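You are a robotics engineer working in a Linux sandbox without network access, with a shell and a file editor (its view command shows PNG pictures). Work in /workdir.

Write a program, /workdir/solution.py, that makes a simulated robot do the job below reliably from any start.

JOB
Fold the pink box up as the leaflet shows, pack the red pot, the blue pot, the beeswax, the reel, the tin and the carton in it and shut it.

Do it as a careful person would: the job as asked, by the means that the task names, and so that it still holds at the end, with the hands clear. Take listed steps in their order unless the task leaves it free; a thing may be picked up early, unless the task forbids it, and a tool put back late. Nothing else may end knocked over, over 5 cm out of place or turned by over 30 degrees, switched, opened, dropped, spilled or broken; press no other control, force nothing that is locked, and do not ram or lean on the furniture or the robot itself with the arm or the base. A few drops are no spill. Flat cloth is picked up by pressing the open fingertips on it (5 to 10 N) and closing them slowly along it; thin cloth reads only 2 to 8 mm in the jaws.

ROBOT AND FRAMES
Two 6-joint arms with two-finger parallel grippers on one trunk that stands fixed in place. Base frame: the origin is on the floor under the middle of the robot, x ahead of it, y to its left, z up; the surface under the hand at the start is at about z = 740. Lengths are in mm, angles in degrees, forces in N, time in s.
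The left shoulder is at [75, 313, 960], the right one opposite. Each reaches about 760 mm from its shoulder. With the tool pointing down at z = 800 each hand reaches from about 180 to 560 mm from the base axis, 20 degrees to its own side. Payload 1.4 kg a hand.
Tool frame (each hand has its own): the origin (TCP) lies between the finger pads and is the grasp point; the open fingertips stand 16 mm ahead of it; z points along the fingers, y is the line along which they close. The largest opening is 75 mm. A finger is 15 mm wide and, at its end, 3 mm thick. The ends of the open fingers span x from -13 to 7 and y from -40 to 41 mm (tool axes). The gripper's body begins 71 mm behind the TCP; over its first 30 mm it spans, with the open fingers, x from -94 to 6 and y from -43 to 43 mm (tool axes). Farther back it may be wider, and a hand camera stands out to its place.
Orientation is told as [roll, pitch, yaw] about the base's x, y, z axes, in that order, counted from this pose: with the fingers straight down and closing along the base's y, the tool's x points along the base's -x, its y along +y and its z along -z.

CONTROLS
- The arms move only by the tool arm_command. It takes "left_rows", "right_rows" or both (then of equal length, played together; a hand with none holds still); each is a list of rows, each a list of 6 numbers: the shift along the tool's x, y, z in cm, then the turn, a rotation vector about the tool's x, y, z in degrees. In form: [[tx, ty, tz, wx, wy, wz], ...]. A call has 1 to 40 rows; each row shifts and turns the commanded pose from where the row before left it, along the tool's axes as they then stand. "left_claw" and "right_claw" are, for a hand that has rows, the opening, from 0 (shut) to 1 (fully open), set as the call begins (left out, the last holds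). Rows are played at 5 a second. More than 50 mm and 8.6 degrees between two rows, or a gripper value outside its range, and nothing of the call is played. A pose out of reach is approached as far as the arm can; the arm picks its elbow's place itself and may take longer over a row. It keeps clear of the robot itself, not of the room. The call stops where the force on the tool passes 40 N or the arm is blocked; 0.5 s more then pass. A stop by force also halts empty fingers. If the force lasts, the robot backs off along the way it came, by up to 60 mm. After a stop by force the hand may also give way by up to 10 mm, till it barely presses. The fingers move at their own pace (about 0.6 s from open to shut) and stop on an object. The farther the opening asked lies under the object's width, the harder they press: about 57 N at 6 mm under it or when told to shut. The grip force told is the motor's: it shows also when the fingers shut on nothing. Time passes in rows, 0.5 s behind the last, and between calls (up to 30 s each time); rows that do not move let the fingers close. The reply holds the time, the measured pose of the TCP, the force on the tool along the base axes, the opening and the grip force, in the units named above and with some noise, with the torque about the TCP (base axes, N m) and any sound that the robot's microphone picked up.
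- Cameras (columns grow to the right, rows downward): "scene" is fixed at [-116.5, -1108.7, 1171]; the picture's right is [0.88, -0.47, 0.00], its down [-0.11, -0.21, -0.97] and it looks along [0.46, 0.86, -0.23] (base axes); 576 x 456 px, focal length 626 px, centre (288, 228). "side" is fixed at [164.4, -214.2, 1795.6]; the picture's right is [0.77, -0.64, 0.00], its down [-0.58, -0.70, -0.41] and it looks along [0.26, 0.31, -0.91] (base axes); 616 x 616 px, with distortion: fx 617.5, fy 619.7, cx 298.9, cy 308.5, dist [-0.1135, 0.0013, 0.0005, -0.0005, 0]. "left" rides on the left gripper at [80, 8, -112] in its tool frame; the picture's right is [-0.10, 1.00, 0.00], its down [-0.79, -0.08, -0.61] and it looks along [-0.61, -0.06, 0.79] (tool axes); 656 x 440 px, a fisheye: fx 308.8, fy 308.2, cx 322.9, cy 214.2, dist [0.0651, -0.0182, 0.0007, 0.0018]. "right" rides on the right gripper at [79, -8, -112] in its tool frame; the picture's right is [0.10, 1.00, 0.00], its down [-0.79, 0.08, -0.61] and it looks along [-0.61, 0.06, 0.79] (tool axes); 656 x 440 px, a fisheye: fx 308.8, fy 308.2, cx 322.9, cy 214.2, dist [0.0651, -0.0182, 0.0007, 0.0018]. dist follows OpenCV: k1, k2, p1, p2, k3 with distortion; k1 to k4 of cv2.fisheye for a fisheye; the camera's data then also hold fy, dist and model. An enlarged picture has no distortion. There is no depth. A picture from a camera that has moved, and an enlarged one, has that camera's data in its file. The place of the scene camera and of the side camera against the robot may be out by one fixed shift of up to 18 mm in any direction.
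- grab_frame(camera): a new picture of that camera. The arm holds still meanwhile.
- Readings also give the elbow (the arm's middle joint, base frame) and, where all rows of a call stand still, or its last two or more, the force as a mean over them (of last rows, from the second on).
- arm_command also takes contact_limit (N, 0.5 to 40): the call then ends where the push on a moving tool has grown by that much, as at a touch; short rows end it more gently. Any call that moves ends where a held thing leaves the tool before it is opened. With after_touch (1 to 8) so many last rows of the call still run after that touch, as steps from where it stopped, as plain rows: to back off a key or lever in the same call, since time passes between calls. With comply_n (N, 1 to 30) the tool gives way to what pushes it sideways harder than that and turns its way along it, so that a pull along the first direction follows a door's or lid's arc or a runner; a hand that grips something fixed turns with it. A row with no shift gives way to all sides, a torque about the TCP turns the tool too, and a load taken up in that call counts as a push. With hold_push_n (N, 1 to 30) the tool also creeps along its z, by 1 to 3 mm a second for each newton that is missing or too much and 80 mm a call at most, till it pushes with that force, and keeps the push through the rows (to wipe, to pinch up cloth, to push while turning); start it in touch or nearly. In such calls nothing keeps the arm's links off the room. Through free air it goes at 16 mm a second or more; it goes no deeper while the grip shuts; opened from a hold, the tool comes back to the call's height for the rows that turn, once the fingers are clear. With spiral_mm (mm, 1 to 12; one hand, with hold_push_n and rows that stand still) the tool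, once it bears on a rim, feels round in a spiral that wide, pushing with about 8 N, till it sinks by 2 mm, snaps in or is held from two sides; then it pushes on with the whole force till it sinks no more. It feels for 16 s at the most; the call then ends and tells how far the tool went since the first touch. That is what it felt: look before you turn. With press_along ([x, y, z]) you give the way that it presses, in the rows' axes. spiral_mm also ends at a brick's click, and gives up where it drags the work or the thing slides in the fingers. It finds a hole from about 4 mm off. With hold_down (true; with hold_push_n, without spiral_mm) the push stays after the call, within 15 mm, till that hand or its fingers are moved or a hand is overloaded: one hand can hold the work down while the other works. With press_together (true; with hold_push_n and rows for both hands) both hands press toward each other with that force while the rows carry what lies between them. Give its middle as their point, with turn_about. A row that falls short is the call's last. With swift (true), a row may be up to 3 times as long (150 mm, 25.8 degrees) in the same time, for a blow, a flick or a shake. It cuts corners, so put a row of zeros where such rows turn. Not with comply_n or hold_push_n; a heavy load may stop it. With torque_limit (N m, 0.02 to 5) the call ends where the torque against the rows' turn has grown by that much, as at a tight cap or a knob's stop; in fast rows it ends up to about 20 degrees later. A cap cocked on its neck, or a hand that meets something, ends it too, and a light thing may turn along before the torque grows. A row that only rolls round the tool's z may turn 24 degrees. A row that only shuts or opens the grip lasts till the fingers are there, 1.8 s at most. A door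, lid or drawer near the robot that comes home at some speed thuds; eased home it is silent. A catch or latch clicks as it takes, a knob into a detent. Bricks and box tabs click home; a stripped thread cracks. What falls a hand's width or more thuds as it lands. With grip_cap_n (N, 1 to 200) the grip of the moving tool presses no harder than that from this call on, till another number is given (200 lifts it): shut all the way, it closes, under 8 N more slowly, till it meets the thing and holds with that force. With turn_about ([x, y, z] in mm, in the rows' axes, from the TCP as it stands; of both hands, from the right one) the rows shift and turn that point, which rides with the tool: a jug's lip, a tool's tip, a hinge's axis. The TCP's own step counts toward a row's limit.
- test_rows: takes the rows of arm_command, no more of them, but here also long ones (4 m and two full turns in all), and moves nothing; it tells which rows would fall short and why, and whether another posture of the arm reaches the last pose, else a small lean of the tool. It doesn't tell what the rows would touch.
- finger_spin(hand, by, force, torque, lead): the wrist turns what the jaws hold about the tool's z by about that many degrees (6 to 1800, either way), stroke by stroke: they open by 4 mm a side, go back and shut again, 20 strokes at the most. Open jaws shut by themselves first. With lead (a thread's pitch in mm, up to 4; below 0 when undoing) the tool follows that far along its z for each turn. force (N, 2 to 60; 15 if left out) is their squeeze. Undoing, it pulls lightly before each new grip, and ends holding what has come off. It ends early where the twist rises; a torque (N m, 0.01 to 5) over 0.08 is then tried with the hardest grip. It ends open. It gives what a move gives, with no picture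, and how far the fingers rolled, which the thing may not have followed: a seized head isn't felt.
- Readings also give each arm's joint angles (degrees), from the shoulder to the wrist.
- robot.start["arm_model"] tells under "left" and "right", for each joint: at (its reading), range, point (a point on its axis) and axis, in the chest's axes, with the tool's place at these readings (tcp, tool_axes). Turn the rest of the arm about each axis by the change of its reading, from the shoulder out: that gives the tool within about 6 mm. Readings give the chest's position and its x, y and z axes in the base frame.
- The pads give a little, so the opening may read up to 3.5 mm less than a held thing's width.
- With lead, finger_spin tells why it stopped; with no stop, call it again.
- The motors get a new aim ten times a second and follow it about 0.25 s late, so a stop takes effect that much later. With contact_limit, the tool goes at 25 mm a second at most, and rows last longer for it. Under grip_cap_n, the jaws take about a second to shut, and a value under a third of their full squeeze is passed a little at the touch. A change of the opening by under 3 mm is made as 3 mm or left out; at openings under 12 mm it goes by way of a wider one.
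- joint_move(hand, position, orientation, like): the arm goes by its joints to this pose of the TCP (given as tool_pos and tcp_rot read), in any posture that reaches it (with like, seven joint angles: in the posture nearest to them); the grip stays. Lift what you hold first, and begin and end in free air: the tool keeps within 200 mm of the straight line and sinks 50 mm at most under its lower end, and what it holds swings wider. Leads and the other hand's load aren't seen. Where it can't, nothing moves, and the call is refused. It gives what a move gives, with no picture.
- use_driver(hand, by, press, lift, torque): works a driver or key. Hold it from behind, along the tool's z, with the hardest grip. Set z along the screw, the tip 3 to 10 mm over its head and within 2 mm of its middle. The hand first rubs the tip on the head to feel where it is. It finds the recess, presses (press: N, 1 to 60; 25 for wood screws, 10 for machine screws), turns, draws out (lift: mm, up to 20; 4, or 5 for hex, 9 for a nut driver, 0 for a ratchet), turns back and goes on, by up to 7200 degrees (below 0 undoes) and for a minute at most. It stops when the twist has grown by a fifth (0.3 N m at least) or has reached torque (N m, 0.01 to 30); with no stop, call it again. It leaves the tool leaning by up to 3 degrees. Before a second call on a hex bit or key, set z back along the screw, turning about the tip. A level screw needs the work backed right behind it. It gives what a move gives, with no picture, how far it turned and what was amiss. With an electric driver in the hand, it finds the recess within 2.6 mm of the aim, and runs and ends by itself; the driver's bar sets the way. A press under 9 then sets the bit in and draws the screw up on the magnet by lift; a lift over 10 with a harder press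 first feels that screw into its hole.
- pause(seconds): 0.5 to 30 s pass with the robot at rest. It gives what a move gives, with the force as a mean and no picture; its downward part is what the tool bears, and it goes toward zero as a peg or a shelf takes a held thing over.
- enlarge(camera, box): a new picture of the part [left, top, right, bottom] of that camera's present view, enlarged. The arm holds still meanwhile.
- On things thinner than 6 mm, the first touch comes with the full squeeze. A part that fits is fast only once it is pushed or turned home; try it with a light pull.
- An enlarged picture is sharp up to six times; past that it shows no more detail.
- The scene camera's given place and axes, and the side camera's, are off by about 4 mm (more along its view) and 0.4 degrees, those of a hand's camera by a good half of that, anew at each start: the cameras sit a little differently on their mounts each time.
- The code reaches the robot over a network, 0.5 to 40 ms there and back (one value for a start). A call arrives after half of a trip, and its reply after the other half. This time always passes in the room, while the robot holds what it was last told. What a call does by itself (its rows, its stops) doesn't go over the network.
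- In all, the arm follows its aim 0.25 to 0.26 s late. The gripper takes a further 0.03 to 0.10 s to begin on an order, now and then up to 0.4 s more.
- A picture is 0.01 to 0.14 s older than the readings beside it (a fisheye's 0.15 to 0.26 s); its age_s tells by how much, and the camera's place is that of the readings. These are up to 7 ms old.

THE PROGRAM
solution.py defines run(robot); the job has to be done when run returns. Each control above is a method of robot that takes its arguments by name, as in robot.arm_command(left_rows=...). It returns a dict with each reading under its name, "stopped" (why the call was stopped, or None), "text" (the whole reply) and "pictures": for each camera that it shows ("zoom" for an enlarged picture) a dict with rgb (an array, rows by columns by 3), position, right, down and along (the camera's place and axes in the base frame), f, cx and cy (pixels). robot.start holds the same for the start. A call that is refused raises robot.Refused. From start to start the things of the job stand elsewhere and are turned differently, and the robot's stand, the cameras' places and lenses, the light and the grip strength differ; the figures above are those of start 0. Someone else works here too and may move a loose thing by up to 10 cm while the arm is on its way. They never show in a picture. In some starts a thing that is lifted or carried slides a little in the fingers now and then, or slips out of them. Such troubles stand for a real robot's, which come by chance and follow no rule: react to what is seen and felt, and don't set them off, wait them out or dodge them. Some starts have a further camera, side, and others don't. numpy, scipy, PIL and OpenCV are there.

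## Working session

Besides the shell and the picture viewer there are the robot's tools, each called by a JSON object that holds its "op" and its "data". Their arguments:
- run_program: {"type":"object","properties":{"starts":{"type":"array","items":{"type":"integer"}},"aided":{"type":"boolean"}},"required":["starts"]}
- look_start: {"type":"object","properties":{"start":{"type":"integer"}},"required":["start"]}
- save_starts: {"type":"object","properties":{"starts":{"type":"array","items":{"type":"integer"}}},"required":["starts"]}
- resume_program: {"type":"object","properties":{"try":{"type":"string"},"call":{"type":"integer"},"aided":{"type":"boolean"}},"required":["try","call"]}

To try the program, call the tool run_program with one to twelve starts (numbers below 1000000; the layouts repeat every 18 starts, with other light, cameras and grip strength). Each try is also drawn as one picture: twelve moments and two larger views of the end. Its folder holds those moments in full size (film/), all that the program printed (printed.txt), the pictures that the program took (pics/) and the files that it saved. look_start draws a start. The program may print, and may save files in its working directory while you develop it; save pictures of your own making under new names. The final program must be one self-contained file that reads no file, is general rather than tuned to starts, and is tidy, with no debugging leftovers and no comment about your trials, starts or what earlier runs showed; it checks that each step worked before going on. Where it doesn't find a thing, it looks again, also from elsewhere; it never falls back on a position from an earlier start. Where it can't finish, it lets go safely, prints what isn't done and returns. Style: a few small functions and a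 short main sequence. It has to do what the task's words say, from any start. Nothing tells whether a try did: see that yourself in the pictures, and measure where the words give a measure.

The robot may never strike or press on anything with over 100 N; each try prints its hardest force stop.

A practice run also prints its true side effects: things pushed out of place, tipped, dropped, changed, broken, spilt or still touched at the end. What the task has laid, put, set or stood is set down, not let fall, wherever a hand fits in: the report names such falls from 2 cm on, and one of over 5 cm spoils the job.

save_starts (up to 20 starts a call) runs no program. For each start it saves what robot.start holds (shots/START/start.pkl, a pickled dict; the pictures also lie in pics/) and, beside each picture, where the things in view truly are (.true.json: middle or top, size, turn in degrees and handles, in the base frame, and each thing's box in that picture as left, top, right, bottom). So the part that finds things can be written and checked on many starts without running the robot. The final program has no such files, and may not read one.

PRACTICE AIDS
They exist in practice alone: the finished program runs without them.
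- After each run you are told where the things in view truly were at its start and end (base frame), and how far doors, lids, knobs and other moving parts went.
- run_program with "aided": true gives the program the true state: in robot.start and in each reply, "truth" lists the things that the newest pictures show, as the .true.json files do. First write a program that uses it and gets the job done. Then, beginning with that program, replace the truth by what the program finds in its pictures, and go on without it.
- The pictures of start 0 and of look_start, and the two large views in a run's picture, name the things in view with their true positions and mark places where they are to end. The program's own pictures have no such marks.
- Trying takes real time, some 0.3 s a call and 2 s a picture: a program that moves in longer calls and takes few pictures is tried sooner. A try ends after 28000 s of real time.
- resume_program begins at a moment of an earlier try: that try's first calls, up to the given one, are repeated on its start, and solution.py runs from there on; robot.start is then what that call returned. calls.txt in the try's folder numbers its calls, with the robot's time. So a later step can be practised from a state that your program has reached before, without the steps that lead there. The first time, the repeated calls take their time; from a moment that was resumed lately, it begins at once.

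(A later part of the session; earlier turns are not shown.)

View /workdir/pics/m2.png

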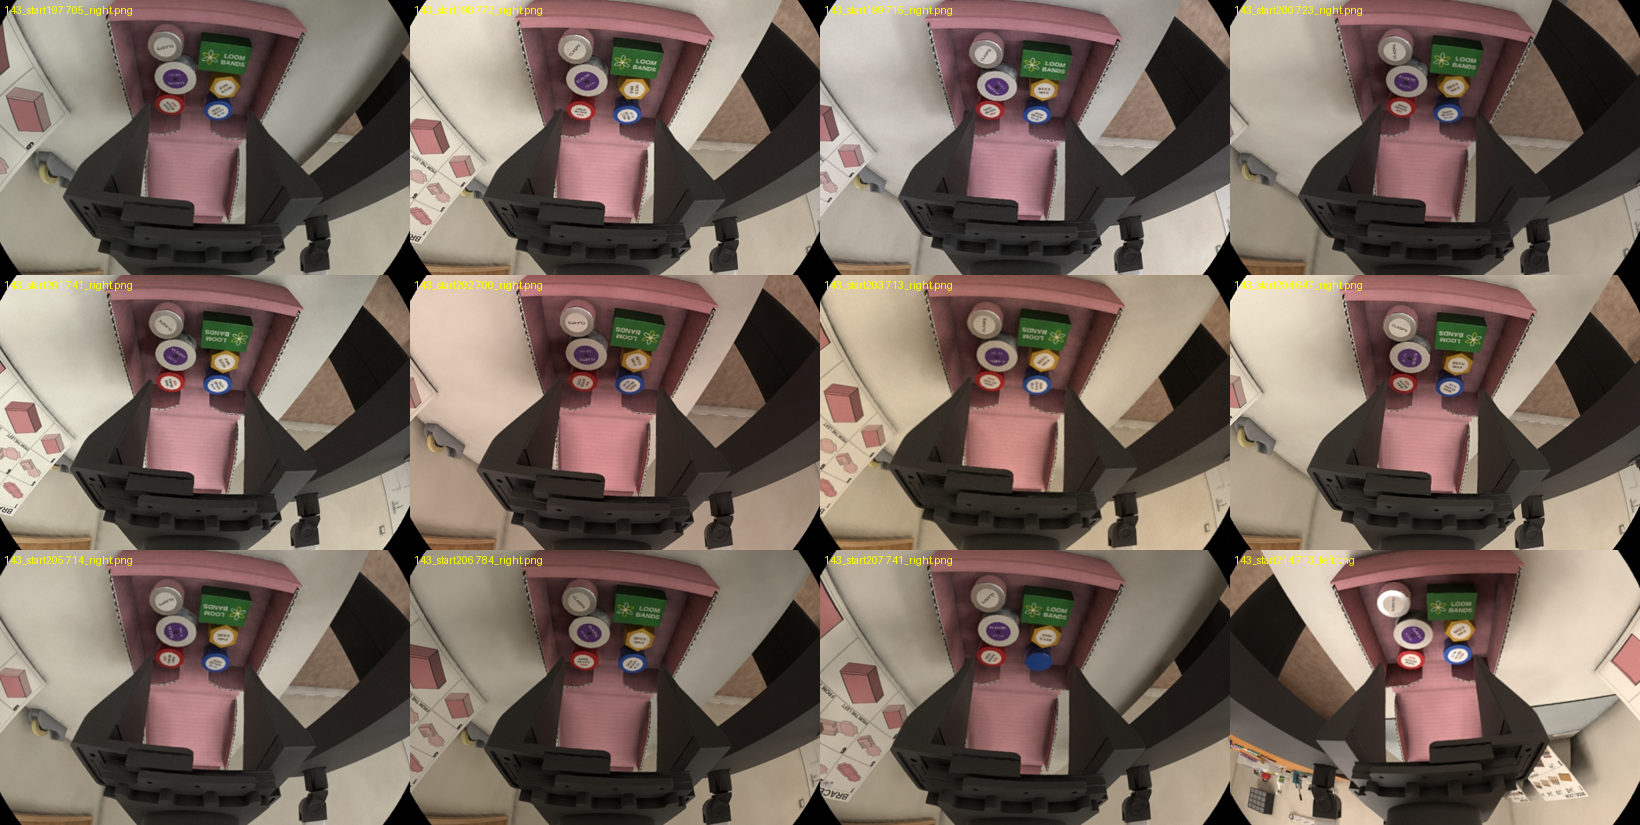

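View /workdir/pics/m1.png

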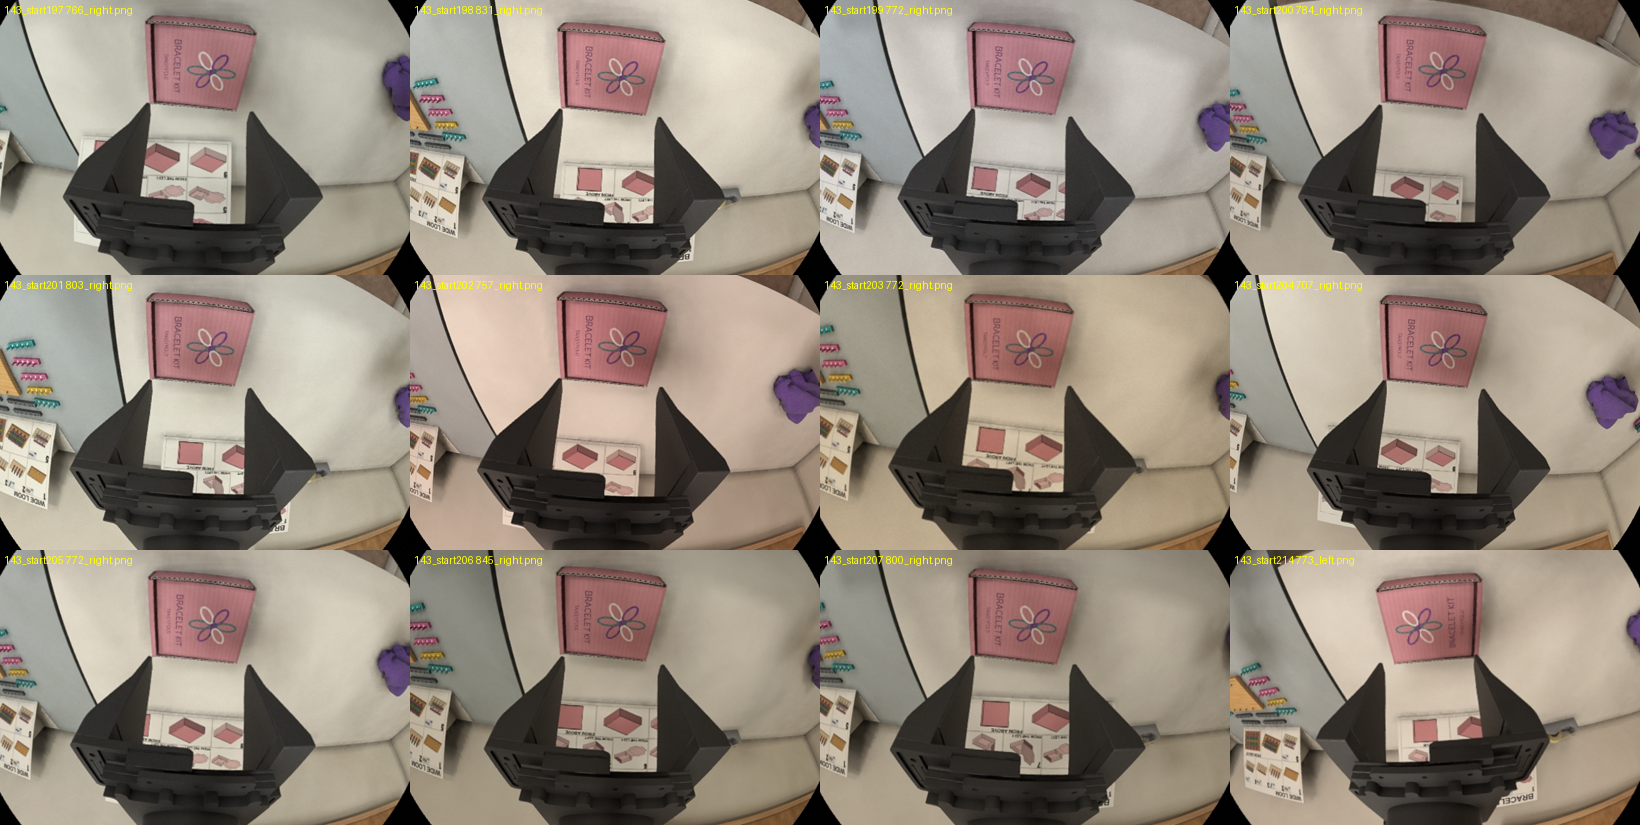

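```bash
cd /workdir && cat mm.py; ls runs/143_start207/pics/*.png | sed 's/.*\///' | tr '\n' ' '; sed -n '/^# --- Moving the things/,$p' solution.py
```

```text
import glob,sys
from PIL import Image, ImageDraw
run,cam,a,n,w=sys.argv[1],sys.argv[2],int(sys.argv[3]),int(sys.argv[4]),int(sys.argv[5])
fs=sorted(glob.glob(f'runs/{run}/pics/*{cam}.png'),key=lambda f:int(f.split('/')[-1].split('_')[0]))
fs=[f for f in fs if int(f.split('/')[-1].split('_')[0])>=a][:n]
ims=[]
for f in fs:
    i=Image.open(f).convert('RGB'); i=i.resize((w,int(i.height*w/i.width))); ImageDraw.Draw(i).text((4,4),f.split('/')[-1],fill=(255,255,0)); ims.append(i)
h=ims[0].height;c=1640//w
W=Image.new('RGB',(w*c,h*((len(ims)+c-1)//c)))
for j,i in enumerate(ims): W.paste(i,(w*(j%c),h*(j//c)))
W.save('pics/m1.png')
000_left.png 000_right.png 000_scene.png 000_side.png 006_left.png 008_right.png 012_left.png 014_right.png 018_left.png 020_right.png 024_left.png 026_right.png 030_left.png 032_right.png 036_left.png 038_right.png 041_left.png 044_right.png 047_left.png 049_right.png 053_left.png 055_right.png 060_left.png 076_right.png 102_left.png 105_right.png 108_left.png 110_right.png 114_left.png 116_right.png 119_left.png 122_right.png 125_left.png 127_right.png 133_right.png 151_right.png 167_right.png 182_right.png 195_right.png 213_right.png 229_right.png 244_right.png 254_right.png 271_right.png 287_right.png 295_right.png 304_left.png 321_left.png 336_left.png 345_left.png 354_right.png 368_right.png 379_right.png 405_right.png 413_left.png 425_right.png 429_left.png 442_left.png 445_left.png 448_left.png 452_left.png 454_right.png 457_left.png 459_right.png 462_left.png 464_right.png 467_left.png 469_right.png 474_right.png 477_right.png 488_right.png 491_right.png 494_right.png 512_right.png 515_right.png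 521_left.png 534_left.png 549_left.png 563_left.png 576_left.png 591_left.png 606_left.png 621_left.png 632_left.png 644_right.png 648_right.png 651_right.png 663_right.png 666_right.png 678_right.png 681_right.png 695_right.png 698_right.png 710_right.png 713_right.png 726_right.png 729_right.png 741_right.png 793_right.png 800_right.png # --- Moving the things ------------------------------------------------------------------------------------------------

LEANS = (25, 32, 39, 46, 12)  # of a hand that takes a thing, the handiest first; more lean reaches further
CARRY, SLIDE = 74.0, 12.0  # the height of a carried thing, and how far short of its place in the box it comes down
# Points on the robot's own mounting plate, and on the blank's outline.
PLATE = np.array(list(product((100.0, 130, 160, 190), range(-420, 421, 20), (845, 865, 885))))
OUTLINE = np.array([(*(a + t * (np.array(b) - a)), CARD / 2, i)
                    for i, (_, _, _, outline, _) in enumerate(PANELS.values())
                    for a, b in zip(np.array(outline), outline[1:] + outline[:1])
                    for t in np.linspace(0, 1, 2 + int(np.linalg.norm(b - a) / 8))])


def outline(bot, box=None):
    return apply(bot.box if box is None else box, place(stack(bot.angles), OUTLINE[:, :3], OUTLINE[:, 3].astype(int)))


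def distance(P, Q):
    return np.linalg.norm(np.atleast_2d(P)[:, None, :2] - Q[:, :2], axis=2).min(1)


def in_box(bot, spots):
    """The u and v of spots on the table."""
    return apply(inv(bot.box), np.c_[np.atleast_2d(spots), np.zeros(len(np.atleast_2d(spots)))])[:, :2].T


def boxed(bot, good):
    return np.abs(in_box(bot, good.spot)).max() < 72


def obstacles(bot, good):
    points = np.vstack([PLATE, outline(bot)] + [g.hull() for g in bot.goods if g is not good])
    return points[points[:, 2] > TABLE + 8]


def clearance(points, T, opening):
    """How far the points stay from the hand's fingers, body and camera."""
    x, y, z = apply(inv(T), points).T
    d = np.minimum(TIP - z, 100)
    hand = np.max([-d, x - 6.5, 0.76 * (-x - 5.5 - 0.85 * d),
                   np.abs(y) - opening / 2 - np.maximum(3 + 0.13 * d, 0.4 * d - 4), -z - 200], 0)
    return min(hand.min(), np.sqrt((x - 86)**2 + (y / 1.3)**2 + (z + 120)**2).min() - 21)


class Clasp:
    """A way to hold a thing: by which hand, where its camera points and how far the hand leans that way."""

    def __init__(self, good, h, toward, lean):
        self.h, self.toward, self.lean = h, toward, lean
        self.width = 2 * good.half[int(abs(cos(toward - good.yaw)) > 0.7)]

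    def at(self, spot, lift=0.0, back=0.0, toward=None):
        side = heading(self.toward if toward is None else toward)
        up = turned(UP, side, self.lean)
        tip = np.array([*spot, TABLE + lift + 10]) + up * (back - (7.5 - 5.5 * sin(self.lean)) / cos(self.lean))
        return tool_at(tip, np.cross(UP, side), up, side)

    def fits(self, bot, points, spot, toward, room):
        """Whether the hand gets to the spot and away from it, clear of the points."""
        poses = [self.at(spot, lift, back, toward) for lift, back in ((0, 0), (CARRY, 0), (0, 45), (CARRY, 35))]
        return (np.linalg.norm(spot - bot.arms[self.h].points[0][:2]) < 535 + 200 * sin(self.lean)
                and all(clearance(points, T, self.width + room) > max(3, room - 21) for T in poses)
                and all(reaches(bot, self.h, T, 3.5) for T in poses))


def homeward(bot, h, spot):
    return bearing(bot.arms[h].points[0][:2] - spot)


def clasps(bot, good, hands, leans=LEANS, room=20):
    """The ways to take the thing where it lies, the best first."""
    points = obstacles(bot, good)
    for lean in leans:
        for h in sorted(hands, key=lambda h: h != bot.front):
            home = homeward(bot, h, good.spot)
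            for toward in sorted(home + np.arange(-75, 76, 15) if good.round else good.yaw + np.arange(0, 360, 90),
                                 key=lambda t: -cos(t - home - good.veer)):
                clasp = Clasp(good, h, toward, lean)
                if clasp.fits(bot, points, good.spot, toward, room):
                    yield clasp
                    if good.round:
                        break


def berth(bot, good):
    """The free place in the box that is nearest to the thing's own."""
    places = good.place + np.mgrid[-70:71:2, -100:101:2].reshape(2, -1).T
    spots = apply(bot.box, np.c_[places, np.zeros(len(places))])[:, :2]
    cost = np.linalg.norm(places - good.place, axis=1) + 20 * np.maximum(np.abs(places - [0, 7]) + good.half - [62, 65],
                                                                         0).sum(1)
    for g in bot.goods:
        if g is not good and boxed(bot, g):
            cost += 10 * np.maximum(good.half[1] + 5 - g.beyond(spots - SLIDE * bot.box[:2, 1] - g.spot, g.yaw), 0)
    return spots[cost.argmin()]


def into_box(bot, good, room=20):
    """The clasp, spot and heading that take the thing straight to its place in the box, or None."""
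    if in_box(bot, good.spot)[1, 0] < 35 or boxed(bot, good):
        for clasp in clasps(bot, good, [bot.front], LEANS[:1], room):
            if clasp.width == 2 * good.half[0]:
                return clasp, berth(bot, good), bearing(-bot.box[:, 1])


def layings(bot, good, barred):
    """Clasps, free spots and headings by which the thing can be moved, the spots near the front of the box first."""
    points, (u, v) = obstacles(bot, good), in_box(bot, bot.spots)
    free = (bot.room > 36) & ~barred & (distance(bot.spots,
                                                 np.array([g.spot for g in bot.goods if g is not good])) > 72)
    free &= (distance(bot.spots, points) > 44) & ((np.abs(u) > 80) | (np.abs(v - 120) > 210))
    order = [i for i in np.argsort(np.linalg.norm(bot.spots - apply(bot.home, [0, -135, 0])[:2], axis=1)) if free[i]]
    for clasp in clasps(bot, good, bot.hands):
        for spot in bot.spots[order]:
            for toward in homeward(bot, clasp.h, spot) + np.array([0, 30, -30, 60, -60]):
                if clasp.fits(bot, points, spot, toward, 12):
                    yield clasp, spot, toward


def onto_table(bot, good, barred, handy=False):
    """A way to lay the thing where it can be taken again, or None; it lies handy where it can be packed from."""
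    was = good.spot, good.yaw
    wishes = [lambda: into_box(bot, good, 28), lambda: any(clasps(bot, good, [bot.front], room=28))] * handy
    for wish in wishes + [lambda: any(clasps(bot, good, bot.hands, room=28))]:
        for clasp, spot, toward in islice(layings(bot, good, barred), 700):
            good.spot, good.yaw = spot, good.yaw + toward - clasp.toward
            fine = (wish in wishes[:1] or np.linalg.norm(spot - was[0]) > 30) and wish()
            good.spot, good.yaw = was
            if fine:
                return clasp, spot, toward


def survey(bot, wanted):
    """Look over the table from several places till the wanted things are found, the colourless tin last."""
    views, wanted = [], sorted(wanted, key=lambda g: g.colour is None)
    for shift in (0, 90, -90):
        for stance in SURVEYS:
            stand(bot, stance, shift, left_claw=1, right_claw=1)
            views += [(bot.picture(h), arm.eye()) for h, arm in bot.arms.items()]
        while wanted and spot_good(bot, wanted[0], views, (470, 0), 520, 2.5):
            wanted.pop(0)
        if not wanted:
            return views
    raise Failed(f'the {wanted[0].name} is not to be seen')


def sight_good(bot, good, clasp):
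    """Look at the thing from over it; True if it lies where it was thought to."""
    h, arm, spot, yaw = clasp.h, bot.arms[clasp.h], good.spot, good.yaw
    park(bot, other(h))
    for lean, lift, back in ((clasp.lean, 90, 35), (6, 75, 35), (clasp.lean, 55, 35), (clasp.lean, 40, 110)):
        T = Clasp(good, h, clasp.toward, lean).at(spot, lift, back)
        if reaches(bot, h, T, 3.5) and clearance(PLATE, T, 75) > 0:
            reach(bot, h, T, 75, hold=1)
            views = [(bot.picture(h), arm.eye())]
            if spot_good(bot, good, views, spot, 130, 1.5, CARD * boxed(bot, good)):
                return np.linalg.norm(good.spot - spot) < 12 and (good.round or abs(sin(good.yaw - yaw)) < 0.2)
    survey(bot, [good])
    return False


def ferry(bot, h, T):
    """Waypoints to a pose as the joints lead there, but never lower than both ends."""
    arm = bot.arms[h]
    way = [arm.true(q) for q in np.linspace(arm.aim, arm.posture(arm.eased(T)), 9)]
    level = min(apply(way[i], TIP * UP)[2] for i in (0, -1))
    return [pose(max(0, level - apply(P, TIP * UP)[2]) * UP) @ P for P in way[1:]]


def carry(bot, good, clasp, goal, toward, floor):
    """Set the thing down at goal, or back where it lay if that is blocked; True if it stayed in the fingers."""
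    h, arm, origin = clasp.h, bot.arms[clasp.h], (good.spot, clasp.toward, CARD * boxed(bot, good))
    holding = lambda: abs(arm.opening + 1 - clasp.width) < 6 or abs(arm.opening + 1 - good.height) < 3
    at = lambda z, back=0: clasp.at(spot, level + z, back, way)
    spot, way, level = origin
    move(bot, h, at(10, 45), clasp.width + 20, step=25)
    if move(bot, h, [at(0, 25), at(0)], step=12, hold=1) and gap(arm.now, at(0))[0] < 8:
        move(bot, h, at(0), 0, hold=5, grip_cap_n=25)
        bot.carrier = h
    via = [clasp.at(apply(bot.box, [0, -10, 0])[:2], CARRY, 0, toward)] * bool(floor)
    for place in ((goal, toward, floor), origin):
        up = at(CARRY - level)
        spot, way, level = place
        short = pose(-SLIDE * bot.box[:3, 1] * bool(level))
        for leg, step in (([up], 20), (via, 25), ([short @ at(CARRY - level)], 25),
                          ([short @ at(12), short @ at(3), at(0)], 8)):
            if holding() and leg:
                move(bot, h, ferry(bot, h, leg[0]) if step > 20 else leg, step=step, hold=1)
                good.spot = apply(arm.now @ inv(clasp.at((0, 0), level)), TABLE * UP)[:2]
        if not holding() or gap(arm.now, at(0))[0] < 15:
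            break
    done, bot.carrier = holding(), None
    move(bot, h, arm.goal, max(arm.opening, clasp.width) + 9, hold=2, grip_cap_n=200)
    move(bot, h, [at(CARRY, back) for back in (0, 35)] if done
         else pose([0, 0, max(0, TABLE + 90 - arm.goal[2, 3])]) @ arm.goal, step=20)
    good.yaw += way - clasp.toward
    return done


def draw_in(bot, good):
    """Hook a finger over a thing that can't be taken where it lies, and draw it to where the nearer arm can."""
    far, h = min((np.linalg.norm(good.spot - bot.arms[h].points[0][:2]), h) for h in bot.hands)
    home = homeward(bot, h, good.spot)
    clasp, way = Clasp(good, h, home, np.interp(far, (300, 520), (6, 46))), heading(home + 180 * (good.spot[0] < 310))
    up, side = turned(UP, way, np.interp(far, (400, 520, 680), (12, 25, 62))), heading(home - 90 * bot.arms[h].side)

    def at(s, z, f=0):
        return tool_at(np.array([*good.spot, TABLE + good.height + z]) + (s - good.half[0]) * way, np.cross(up, side),
                       up, side), f * (0.5 * way * (s > 0) - UP)

    if sight_good(bot, good, clasp):
        move(bot, h, at(40, 45), 0, step=20)
        move(bot, h, [at(-8, 14), at(-8, 0), at(-8, -3, 3), at(2, -3, 3), at(24, -3, 3), at(24, 6), at(55, 45)],
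             step=10)
        good.spot = good.spot + 28 * way[:2]
        sight_good(bot, good, clasp)


def shift(bot, good, plan, floor=0.0):
    """Carry out a plan, unless a close look shows that the thing lies elsewhere."""
    if plan is None:
        return draw_in(bot, good)
    clasp, goal, toward = plan
    yaw = good.yaw
    if sight_good(bot, good, clasp):
        clasp.toward += 0 if good.round else (good.yaw - yaw + 90) % 180 - 90
        if clasp.fits(bot, obstacles(bot, good), good.spot, clasp.toward, 14) and not carry(bot, good, clasp, goal,
                                                                                            toward, floor):
            good.veer = -50 if good.veer > 0 else 50
            sight_good(bot, good, clasp)


def in_the_way(bot, spots, reach):
    """Whether things at these spots would meet the blank as it is slid home, or the hands as they fold it there."""
    u, v = apply(inv(bot.home), np.c_[spots, np.zeros(len(spots))]).T[:2]
    hit = np.any([(np.abs(u) < w + reach) & (v > a - reach) & (v < b + reach)
                  for w, a, b in ((150, -150, 150), (135, 0, 290), (100, -300, 385))], 0)
    gaps = [distance(spots, outline(bot, blend(bot.box, bot.home, t))) for t in np.linspace(0, 1, 13)]
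    return hit | (np.min(gaps, 0) < np.minimum(reach + 15, gaps[0] - 3))


def clear_table(bot):
    """Lay the things that are in the way of the folding elsewhere."""
    barred = in_the_way(bot, bot.spots, 30) | (distance(bot.spots, outline(bot)) < 45)
    for _ in range(16):
        stray = [g for g in bot.goods if in_the_way(bot, g.spot[None], g.half[0])[0]]
        if not stray:
            return
        plans = ((g, onto_table(bot, g, barred)) for g in stray)
        shift(bot, *next((p for p in plans if p[1]), (stray[0], None)))
    raise Failed('the table is not clear for folding')


def gather(bot):
    """Lay the things where the hand at the box's front gets at them once the lid stands."""
    u, v = in_box(bot, bot.spots)
    bot.room[(u * near(bot)[0] < 70) & (np.abs(u) < 125) & (np.abs(v + 15) < 165)] = 99
    for _ in range(20):
        far = [g for g in bot.goods if not into_box(bot, g)]
        if not far:
            return
        plans = ((g, onto_table(bot, g, v > 30, True)) for g in far)
        shift(bot, *next((p for p in plans if p[1]), (far[0], None)))
        park(bot, bot.back)
        look(bot, bot.front, -20, [])
    raise Failed('the things are not within reach of the box')


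def pack(bot, good):
    """Put the thing in the box, and look whether it stands there in its place."""
    for attempt in range(8):
        plan = into_box(bot, good)
        if plan:
            shift(bot, good, plan, CARD)
        elif not boxed(bot, good):
            shift(bot, good, onto_table(bot, good, in_box(bot, bot.spots)[1] > 20, True))
        view = look(bot, bot.front, -20, ['back lid'])
        if boxed(bot, good) and not spot_good(bot, good, [view], good.spot, 60, 1.5, CARD):
            sight_good(bot, good, Clasp(good, bot.front, bearing(-bot.box[:, 1]), LEANS[0]))
        neat = np.linalg.norm(good.spot - berth(bot, good)) < 8 and (good.round
                                                                     or abs(sin(good.yaw
                                                                                - bearing(bot.box[:, 0]))) < 0.25)
        if boxed(bot, good) and (neat or attempt > 2 or not into_box(bot, good)):
            return
    raise Failed(f'the {good.name} is not in the box')


# --- The job ----------------------------------------------------------------------------------------------------------

def find_box(bot, shots=()):
    """Calibrate both arms on the flat blank and note where it lies."""
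    for stances in (SIGHTS, SURVEYS[:2] + SIGHTS, SIGHTS):
        shots = list(shots)
        for stance in stances:
            shift = 0 if bot.box is None else np.clip(0.6 * apply(bot.box, [0, 70, 0])[1] - 15, -130, 130)
            stand(bot, stance, shift, left_claw=0, right_claw=0)
            shots += sight(bot)
        if min(sum(shot[0] == h for shot in shots) for h in HANDS) > 2:
            worst = calibrate(bot, bot.shots[:1] + [shots])
            if worst < 5:
                bot.shots.append(shots)
                return
        shots = []
    raise Failed('the box is not to be seen')


def find_all(bot):
    """Find the blank, the things and the free table, and choose where to fold."""
    find_box(bot, sight(bot, bot.reply['pictures']) if bot.reply is bot.robot.start else [])
    maps = [bare_table(bot, *view) for view in survey(bot, bot.goods)]
    bot.spots, bot.room = maps[0][0], np.max([room for _, room in maps], 0)
    way = np.sign(bot.box[0, 0])
    bot.back, bot.front = HANDS[::int(way)]
    bot.home = flat_pose(385, -40 * way, 90 - 90 * way)


def lay_out(bot):
    """Make room, and slide the blank to where both hands can work on it."""
    for _ in range(7):
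        clear_table(bot)
        far, askew = gap(bot.box, bot.home)
        if far < 14 and askew < 4:
            return
        drag(bot, bot.home)
        find_box(bot)
    raise Failed('the box does not slide into reach')


def withdraw(bot):
    """Set down what is being carried, let go and take both hands away."""
    bot.held = None
    for h, arm in bot.arms.items():
        try:
            if h == bot.carrier:
                move(bot, h, pose((TABLE + 6 - apply(arm.now, TIP * UP)[2]) * UP) @ arm.now, step=10, hold=1)
            move(bot, h, arm.now, arm.opening + 12, hold=3, grip_cap_n=200)
            move(bot, h, pose(max(0, TABLE + 130 - arm.now[2, 3]) * UP) @ arm.now @ pose(-30 * UP), step=15)
            park(bot, h)
        except (Failed, bot.robot.Refused):
            print(f'The {h} hand is not parked.')


def steps(bot):
    """The job's steps in their order, each with the words that tell of it."""
    return [('finding the box and the things', lambda: find_all(bot)),
            ('laying the blank out', lambda: lay_out(bot)),
            ('folding the side walls', lambda: fold_sides(bot)),
            ('turning the front ears in', lambda: fold_ears(bot, bot.front, 'fear')),
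            ('turning the back ears in', lambda: fold_ears(bot, bot.back, 'bear')),
            ('locking the front wall', lambda: fold_front(bot)),
            ('bringing the things within reach', lambda: gather(bot)),
            ('folding the back wall up', lambda: raise_back(bot)),
            ('folding the wings and the flap', lambda: fold_lid_edges(bot)),
            *((f'packing the {good.name}', lambda good=good: pack(bot, good)) for good in bot.goods),
            ('shutting the lid', lambda: shut_lid(bot))]


def run(robot):
    """Take the steps in turn. One that fails is begun anew, but for the last, which may leave the box half shut."""
    bot = Bot(robot)
    todo, setbacks = steps(bot), 0
    while todo:
        try:
            todo[0][1]()
            todo.pop(0)
        except (Failed, robot.Refused, ValueError, IndexError, TypeError) as error:
            withdraw(bot)
            setbacks += 1
            if setbacks > 2 or len(todo) == 1:
                print(f'Stopped: {error}. Not done: ' + ', '.join(words for words, _ in todo) + '.')
                return
    print('The box is folded, packed and shut.')
```

```bash
cd /workdir && python3 mm.py 143_start207 right 440 24 410 && cp pics/m1.png pics/m2.png && python3 mm.py 143_start207 left 520 9 410
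```

```text
(no output)
```

View /workdir/pics/m2.png

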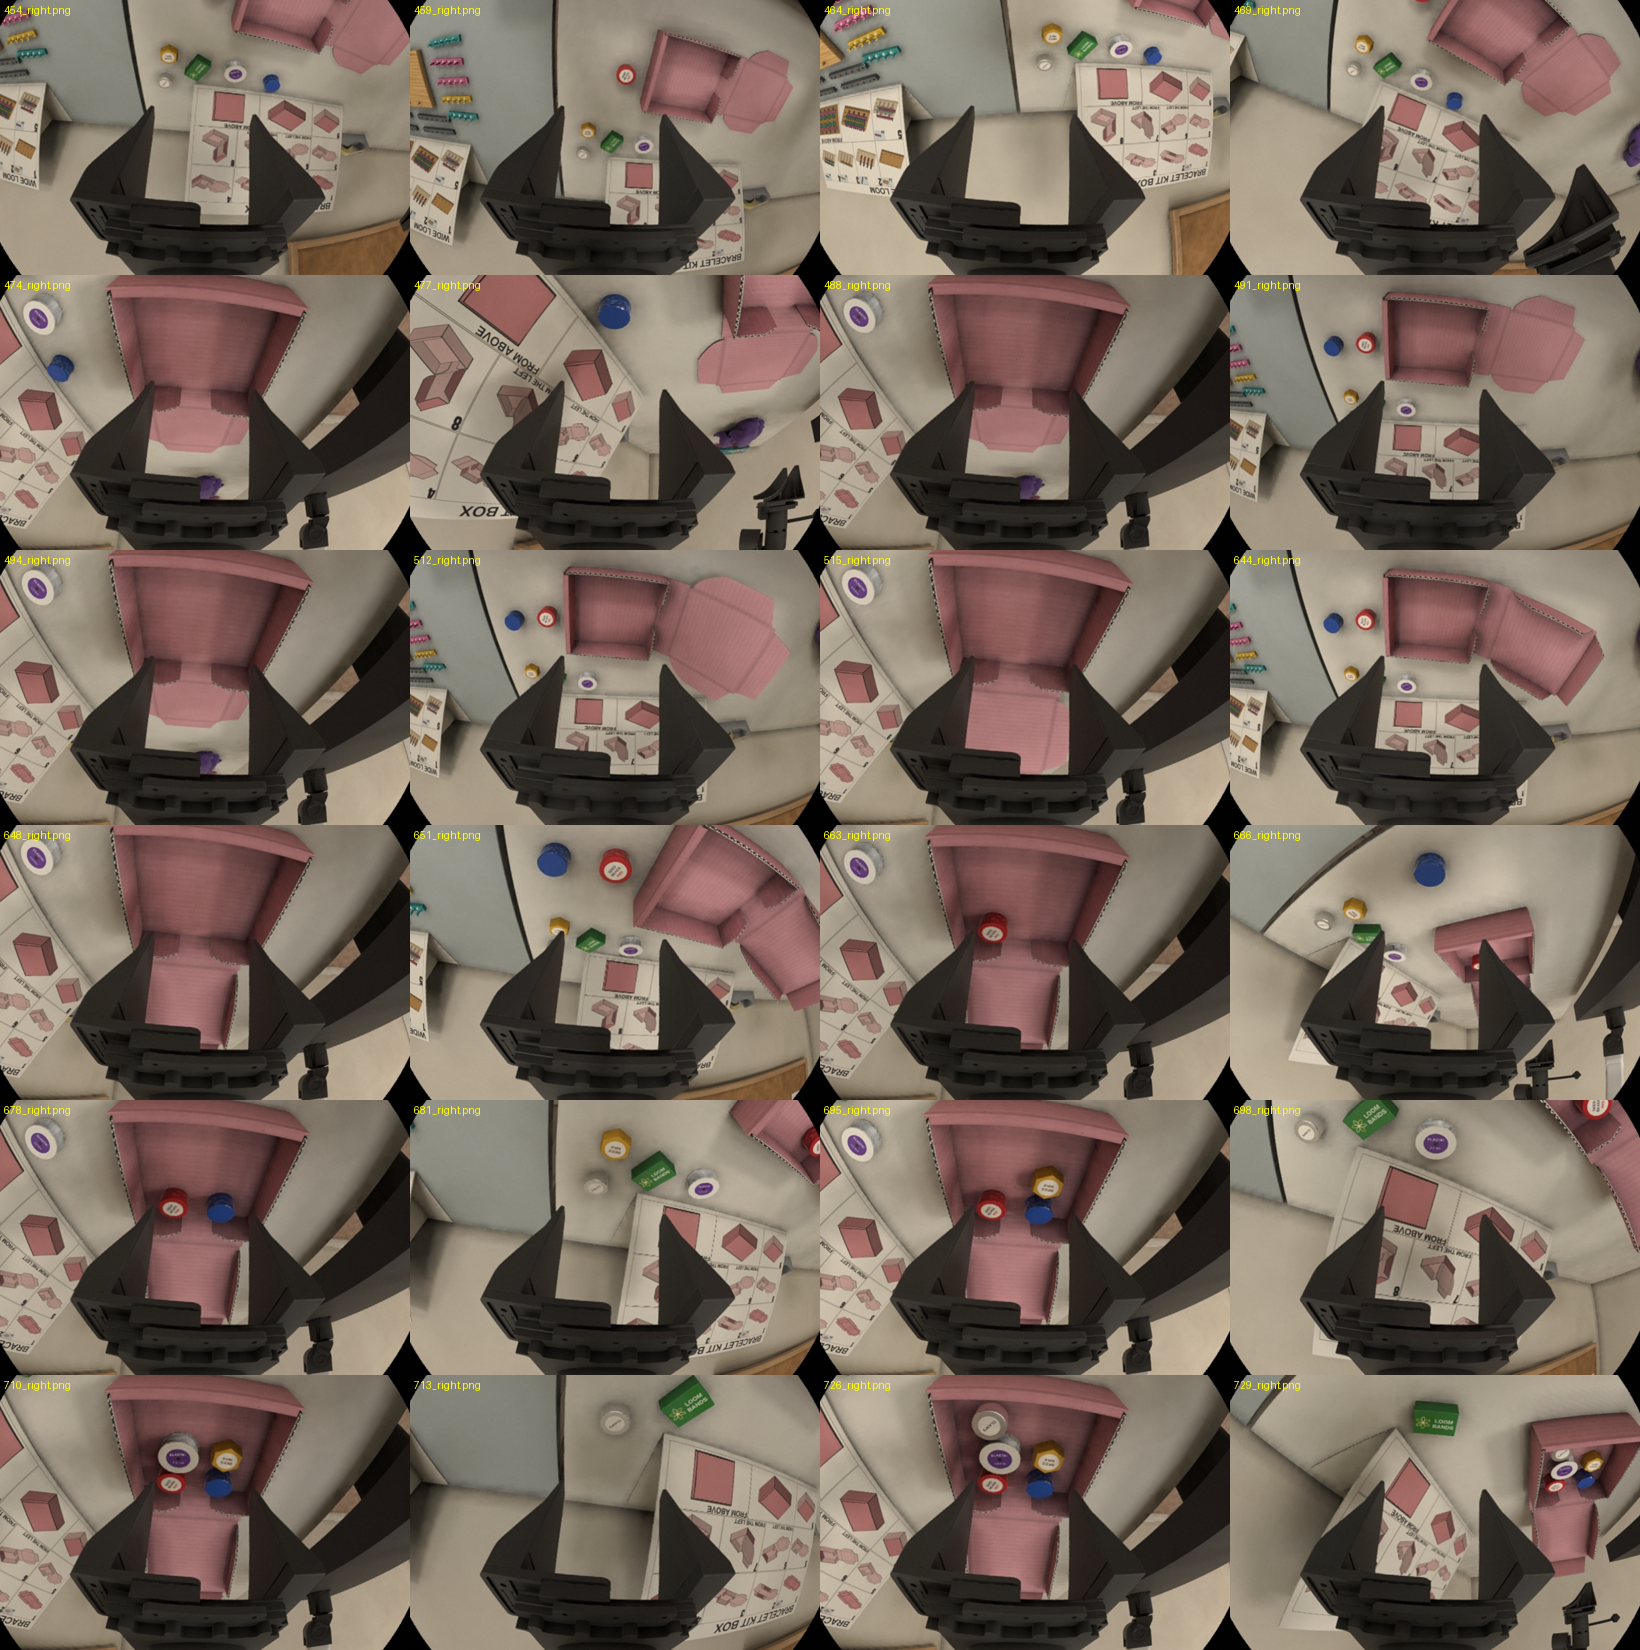

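```bash
cd /workdir && python3 mm.py 143_start207 left 413 6 546; grep -n -E "^(41[0-9]|42[0-9]) " runs/143_start207/calls.txt | head -30; sed -n '/^# --- The things to pack/,/^# --- Moves about/p' solution.py
```

```text
410:410 815.0 s pause
411:411 815.0 s grab_frame
412:412 816.0 s pause
413:413 816.0 s grab_frame
414:414 818.0 s arm_command
415:415 819.0 s pause
416:416 819.0 s grab_frame
417:417 820.1 s pause
418:418 820.1 s grab_frame
419:419 822.1 s arm_command
420:420 823.1 s pause
421:421 823.1 s grab_frame
422:422 824.1 s pause
423:423 824.1 s grab_frame
424:424 827.9 s arm_command
425:425 831.2 s arm_command
426:426 832.3 s pause
427:427 832.3 s grab_frame
428:428 835.7 s arm_command
429:429 836.7 s pause
# --- The things to pack, and how they are found in a picture ----------------------------------------------------------

class Good:
    """A thing to pack: half its length and width, its height, its colour, its place in the box and where it lies."""

    def __init__(self, name, half, height, colour, place):
        self.name, self.half, self.height, self.colour, self.place = name, np.array(half, float), height, colour, place
        self.round, self.spot, self.yaw, self.veer = half[0] == half[1], None, 0.0, 0

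    def beyond(self, d, yaw):
        """How far the offsets d from its middle lie outside its footprint."""
        if self.round:
            return np.linalg.norm(d, axis=-1) - self.half[0]
        return (np.abs(d @ rotv([0, 0, yaw])[:2, :2]) - self.half).max(-1)

    def hull(self, margin=0.0):
        """Points round its top and its foot."""
        rim = np.array([heading(a)[:2] for a in range(0, 360, 20)])
        rim *= self.half + margin if self.round else 1 / np.abs(rim / (self.half + margin)).max(1)[:, None]
        return np.array([(*p, TABLE + z) for p in self.spot + rim @ rotv([0, 0, self.yaw])[:2, :2].T
                         for z in (9 - margin, self.height + margin)])


def goods():
    return [Good('red pot', (19, 19), 22, (0.84, -0.41, -0.43), (32, 52)),
            Good('blue pot', (19, 19), 22, (-0.36, -0.11, 0.47), (-30, 52)),
            Good('beeswax', (18.7, 18.7), 18, (0.38, 0.1, -0.48), (-32, 11)),
            Good('reel', (23, 23), 20, (0.03, -0.25, 0.22), (24, 9)),
            Good('tin', (17.5, 17.5), 19, None, (37, -32)),
            Good('carton', (25, 17), 21, (-0.11, 0.32, -0.21), (-24, -28))]


def chroma(rgb):
    mean = rgb.mean(-1, keepdims=True)
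    return (rgb - mean) / (mean + 12)


def tint(rgb, colour):
    """How much of this colour each pixel has, from 0 to 1."""
    c, k = chroma(rgb), np.array(colour, np.float32)
    along = c @ k / (k @ k)
    across = np.linalg.norm(c - along[..., None] * k, axis=-1) / np.linalg.norm(k)
    return np.clip(2.2 * (along - across) - 0.6, 0, 1)


def mean_over(image, weights):
    return cv2.filter2D(image, -1, (weights / np.abs(weights).sum()).astype(np.float32), borderType=cv2.BORDER_CONSTANT)


def rim_score(rgb, d, cell, radii):
    """How well the picture's edges run along circles of these radii."""
    r = np.linalg.norm(d, axis=2)
    slope = np.gradient(cv2.GaussianBlur(np.log(rgb.mean(2) + 10), (0, 0), 1.2 / cell), cell)
    slope, out = slope[0] + 1j * slope[1], (d[..., 0] + 1j * d[..., 1]) / (r + 1e-9)
    line, rims = slope**2 / (np.abs(slope)**2 + 0.006**2), np.any([np.abs(r - radius) < 1.3 for radius in radii], 0)
    return mean_over(line.real, rims * (out**2).real) + mean_over(line.imag, rims * (out**2).imag)


def tin_score(top, foot, d, cell):
    """The tin has no colour, a pale label and round edges."""
    r, light = np.linalg.norm(d, axis=2), np.log(top.mean(2) + 10)
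    other = np.max([tint(top, goods()[3].colour), pink(top), np.linalg.norm(chroma(top), axis=2) > 0.45,
                    top.max(2) < 62], 0).astype(np.float32)
    dull = np.clip(mean_over(light, np.abs(r - 21) < 7) - mean_over(light, np.abs(r - 8.5) < 3), -0.06, 0.3)
    return 0.6 * rim_score(top, d, cell, (12.7, 17.5)) + 0.2 * rim_score(foot, d, cell,
                                                                         [17.5]) - 2 * dull - 4 * mean_over(other,
                                                                                                            r < 18)


def slant(C, X):
    """How much further the camera is from these points than above them."""
    return np.linalg.norm(X - C[:3, 3], axis=-1) / (C[2, 3] - X[..., 2])


def likeness(good, pic, C, centre, half, cell, floor):
    """Places round centre, how much the picture looks like the thing standing at each, and its turn there."""
    n = int(39 / cell)
    (X, top), (_, foot) = (overhead(pic, C, centre, half + n * cell, cell, floor + z) for z in (good.height, 2))
    d = cell * (np.indices((2 * n + 1, 2 * n + 1)).transpose(1, 2, 0) - n)
    r, yaws = np.linalg.norm(d, axis=2), np.arange(0, 180, 180 if good.round else 6)
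    if good.name == 'tin':
        scores = [tin_score(top, foot, d, cell)]
    elif good.name == 'reel':
        scores = [mean_over(tint(top, good.colour), r < 12)
                  - 1.6 * mean_over(tint(top, good.colour), np.abs(r - 18) < 4)]
    else:
        face = tint(top, good.colour)
        solid = np.minimum(face, tint(foot, good.colour))
        face, label = (face, 0.4 * mean_over(face, r < 11)) if good.round else ((face + solid) / 2, 0.2)
        scores = [mean_over(face, np.abs(out + 2.7) < 2.3) - mean_over(solid, np.abs(out - 3.5) < 2.5) - label
                  for out in (good.beyond(d, a) for a in yaws)]
    sure = (slant(C, X) < 2.2) & (np.hypot(X[..., 0], np.abs(X[..., 1]) - 300) < 815)
    return [a[n:-n, n:-n] for a in (X, np.max(scores, 0) * sure, yaws[np.argmax(scores, 0)])]


def spot_good(bot, good, views, centre, half, cell, floor=0.0):
    """Note where the views show the thing, trusting the steeper ones more; False if they don't.

    A search of a small patch asks for less, so that it finds a thing that is partly hidden or lies on its edge.
    """
    finds, least = [], 0.6 if good.colour is None else 0.38 if half > 200 else 0.22
    for pic, C in views:
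        X, score, yaw = likeness(good, pic, C, centre, half, cell, TABLE + floor)
        for g in bot.goods:
            if g is not good and g.spot is not None and good.name == 'tin':
                score[np.linalg.norm(X[..., :2] - g.spot, axis=2) < 22] = 0
        i = np.unravel_index(score.argmax(), score.shape)
        if score[i] > least:
            finds.append((score[i] - 0.25 * slant(C, X[i]), X[i][:2], float(yaw[i])))
    if finds:
        _, good.spot, good.yaw = max(finds, key=lambda find: find[0])
    return bool(finds)


def bare_table(bot, pic, C, cell=4):
    """Places on the table, and how much room round each is free of all but the job's things."""
    X, rgb = overhead(pic, C, (450, 0), 460, cell)
    slope = np.hypot(*np.gradient(cv2.GaussianBlur(np.log(rgb.mean(2) + 10), (0, 0), 0.8), cell))
    bare = (slope < 0.008) & (rgb.mean(2) > 70) & (np.linalg.norm(chroma(rgb), axis=2) < 0.3)
    for g in bot.goods:
        bare |= np.linalg.norm(X[..., :2] - g.spot - 0.04 * (g.spot - C[:2, 3]), axis=2) < g.half[0] + 20
    covered = np.zeros(bare.shape, np.uint8)
    for panel in PANELS.values():
        cv2.fillPoly(covered,
                     [np.int32((apply(bot.box, [(*p, 0) for p in panel[3]]) - X[0, 0])[:, 1::-1] / cell + 0.5)], 1)
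    bare |= (cv2.dilate(covered, np.ones((7, 7))) > 0) & (X[..., 0] > 310)  # nearer, the blank may overhang the table
    return X[::3, ::3, :2].reshape(-1, 2), cell * cv2.distanceTransform(bare.astype(np.uint8), cv2.DIST_L2,
                                                                        5)[::3, ::3].ravel()


# --- Moves about the box ----------------------------------------------------------------------------------------------
```

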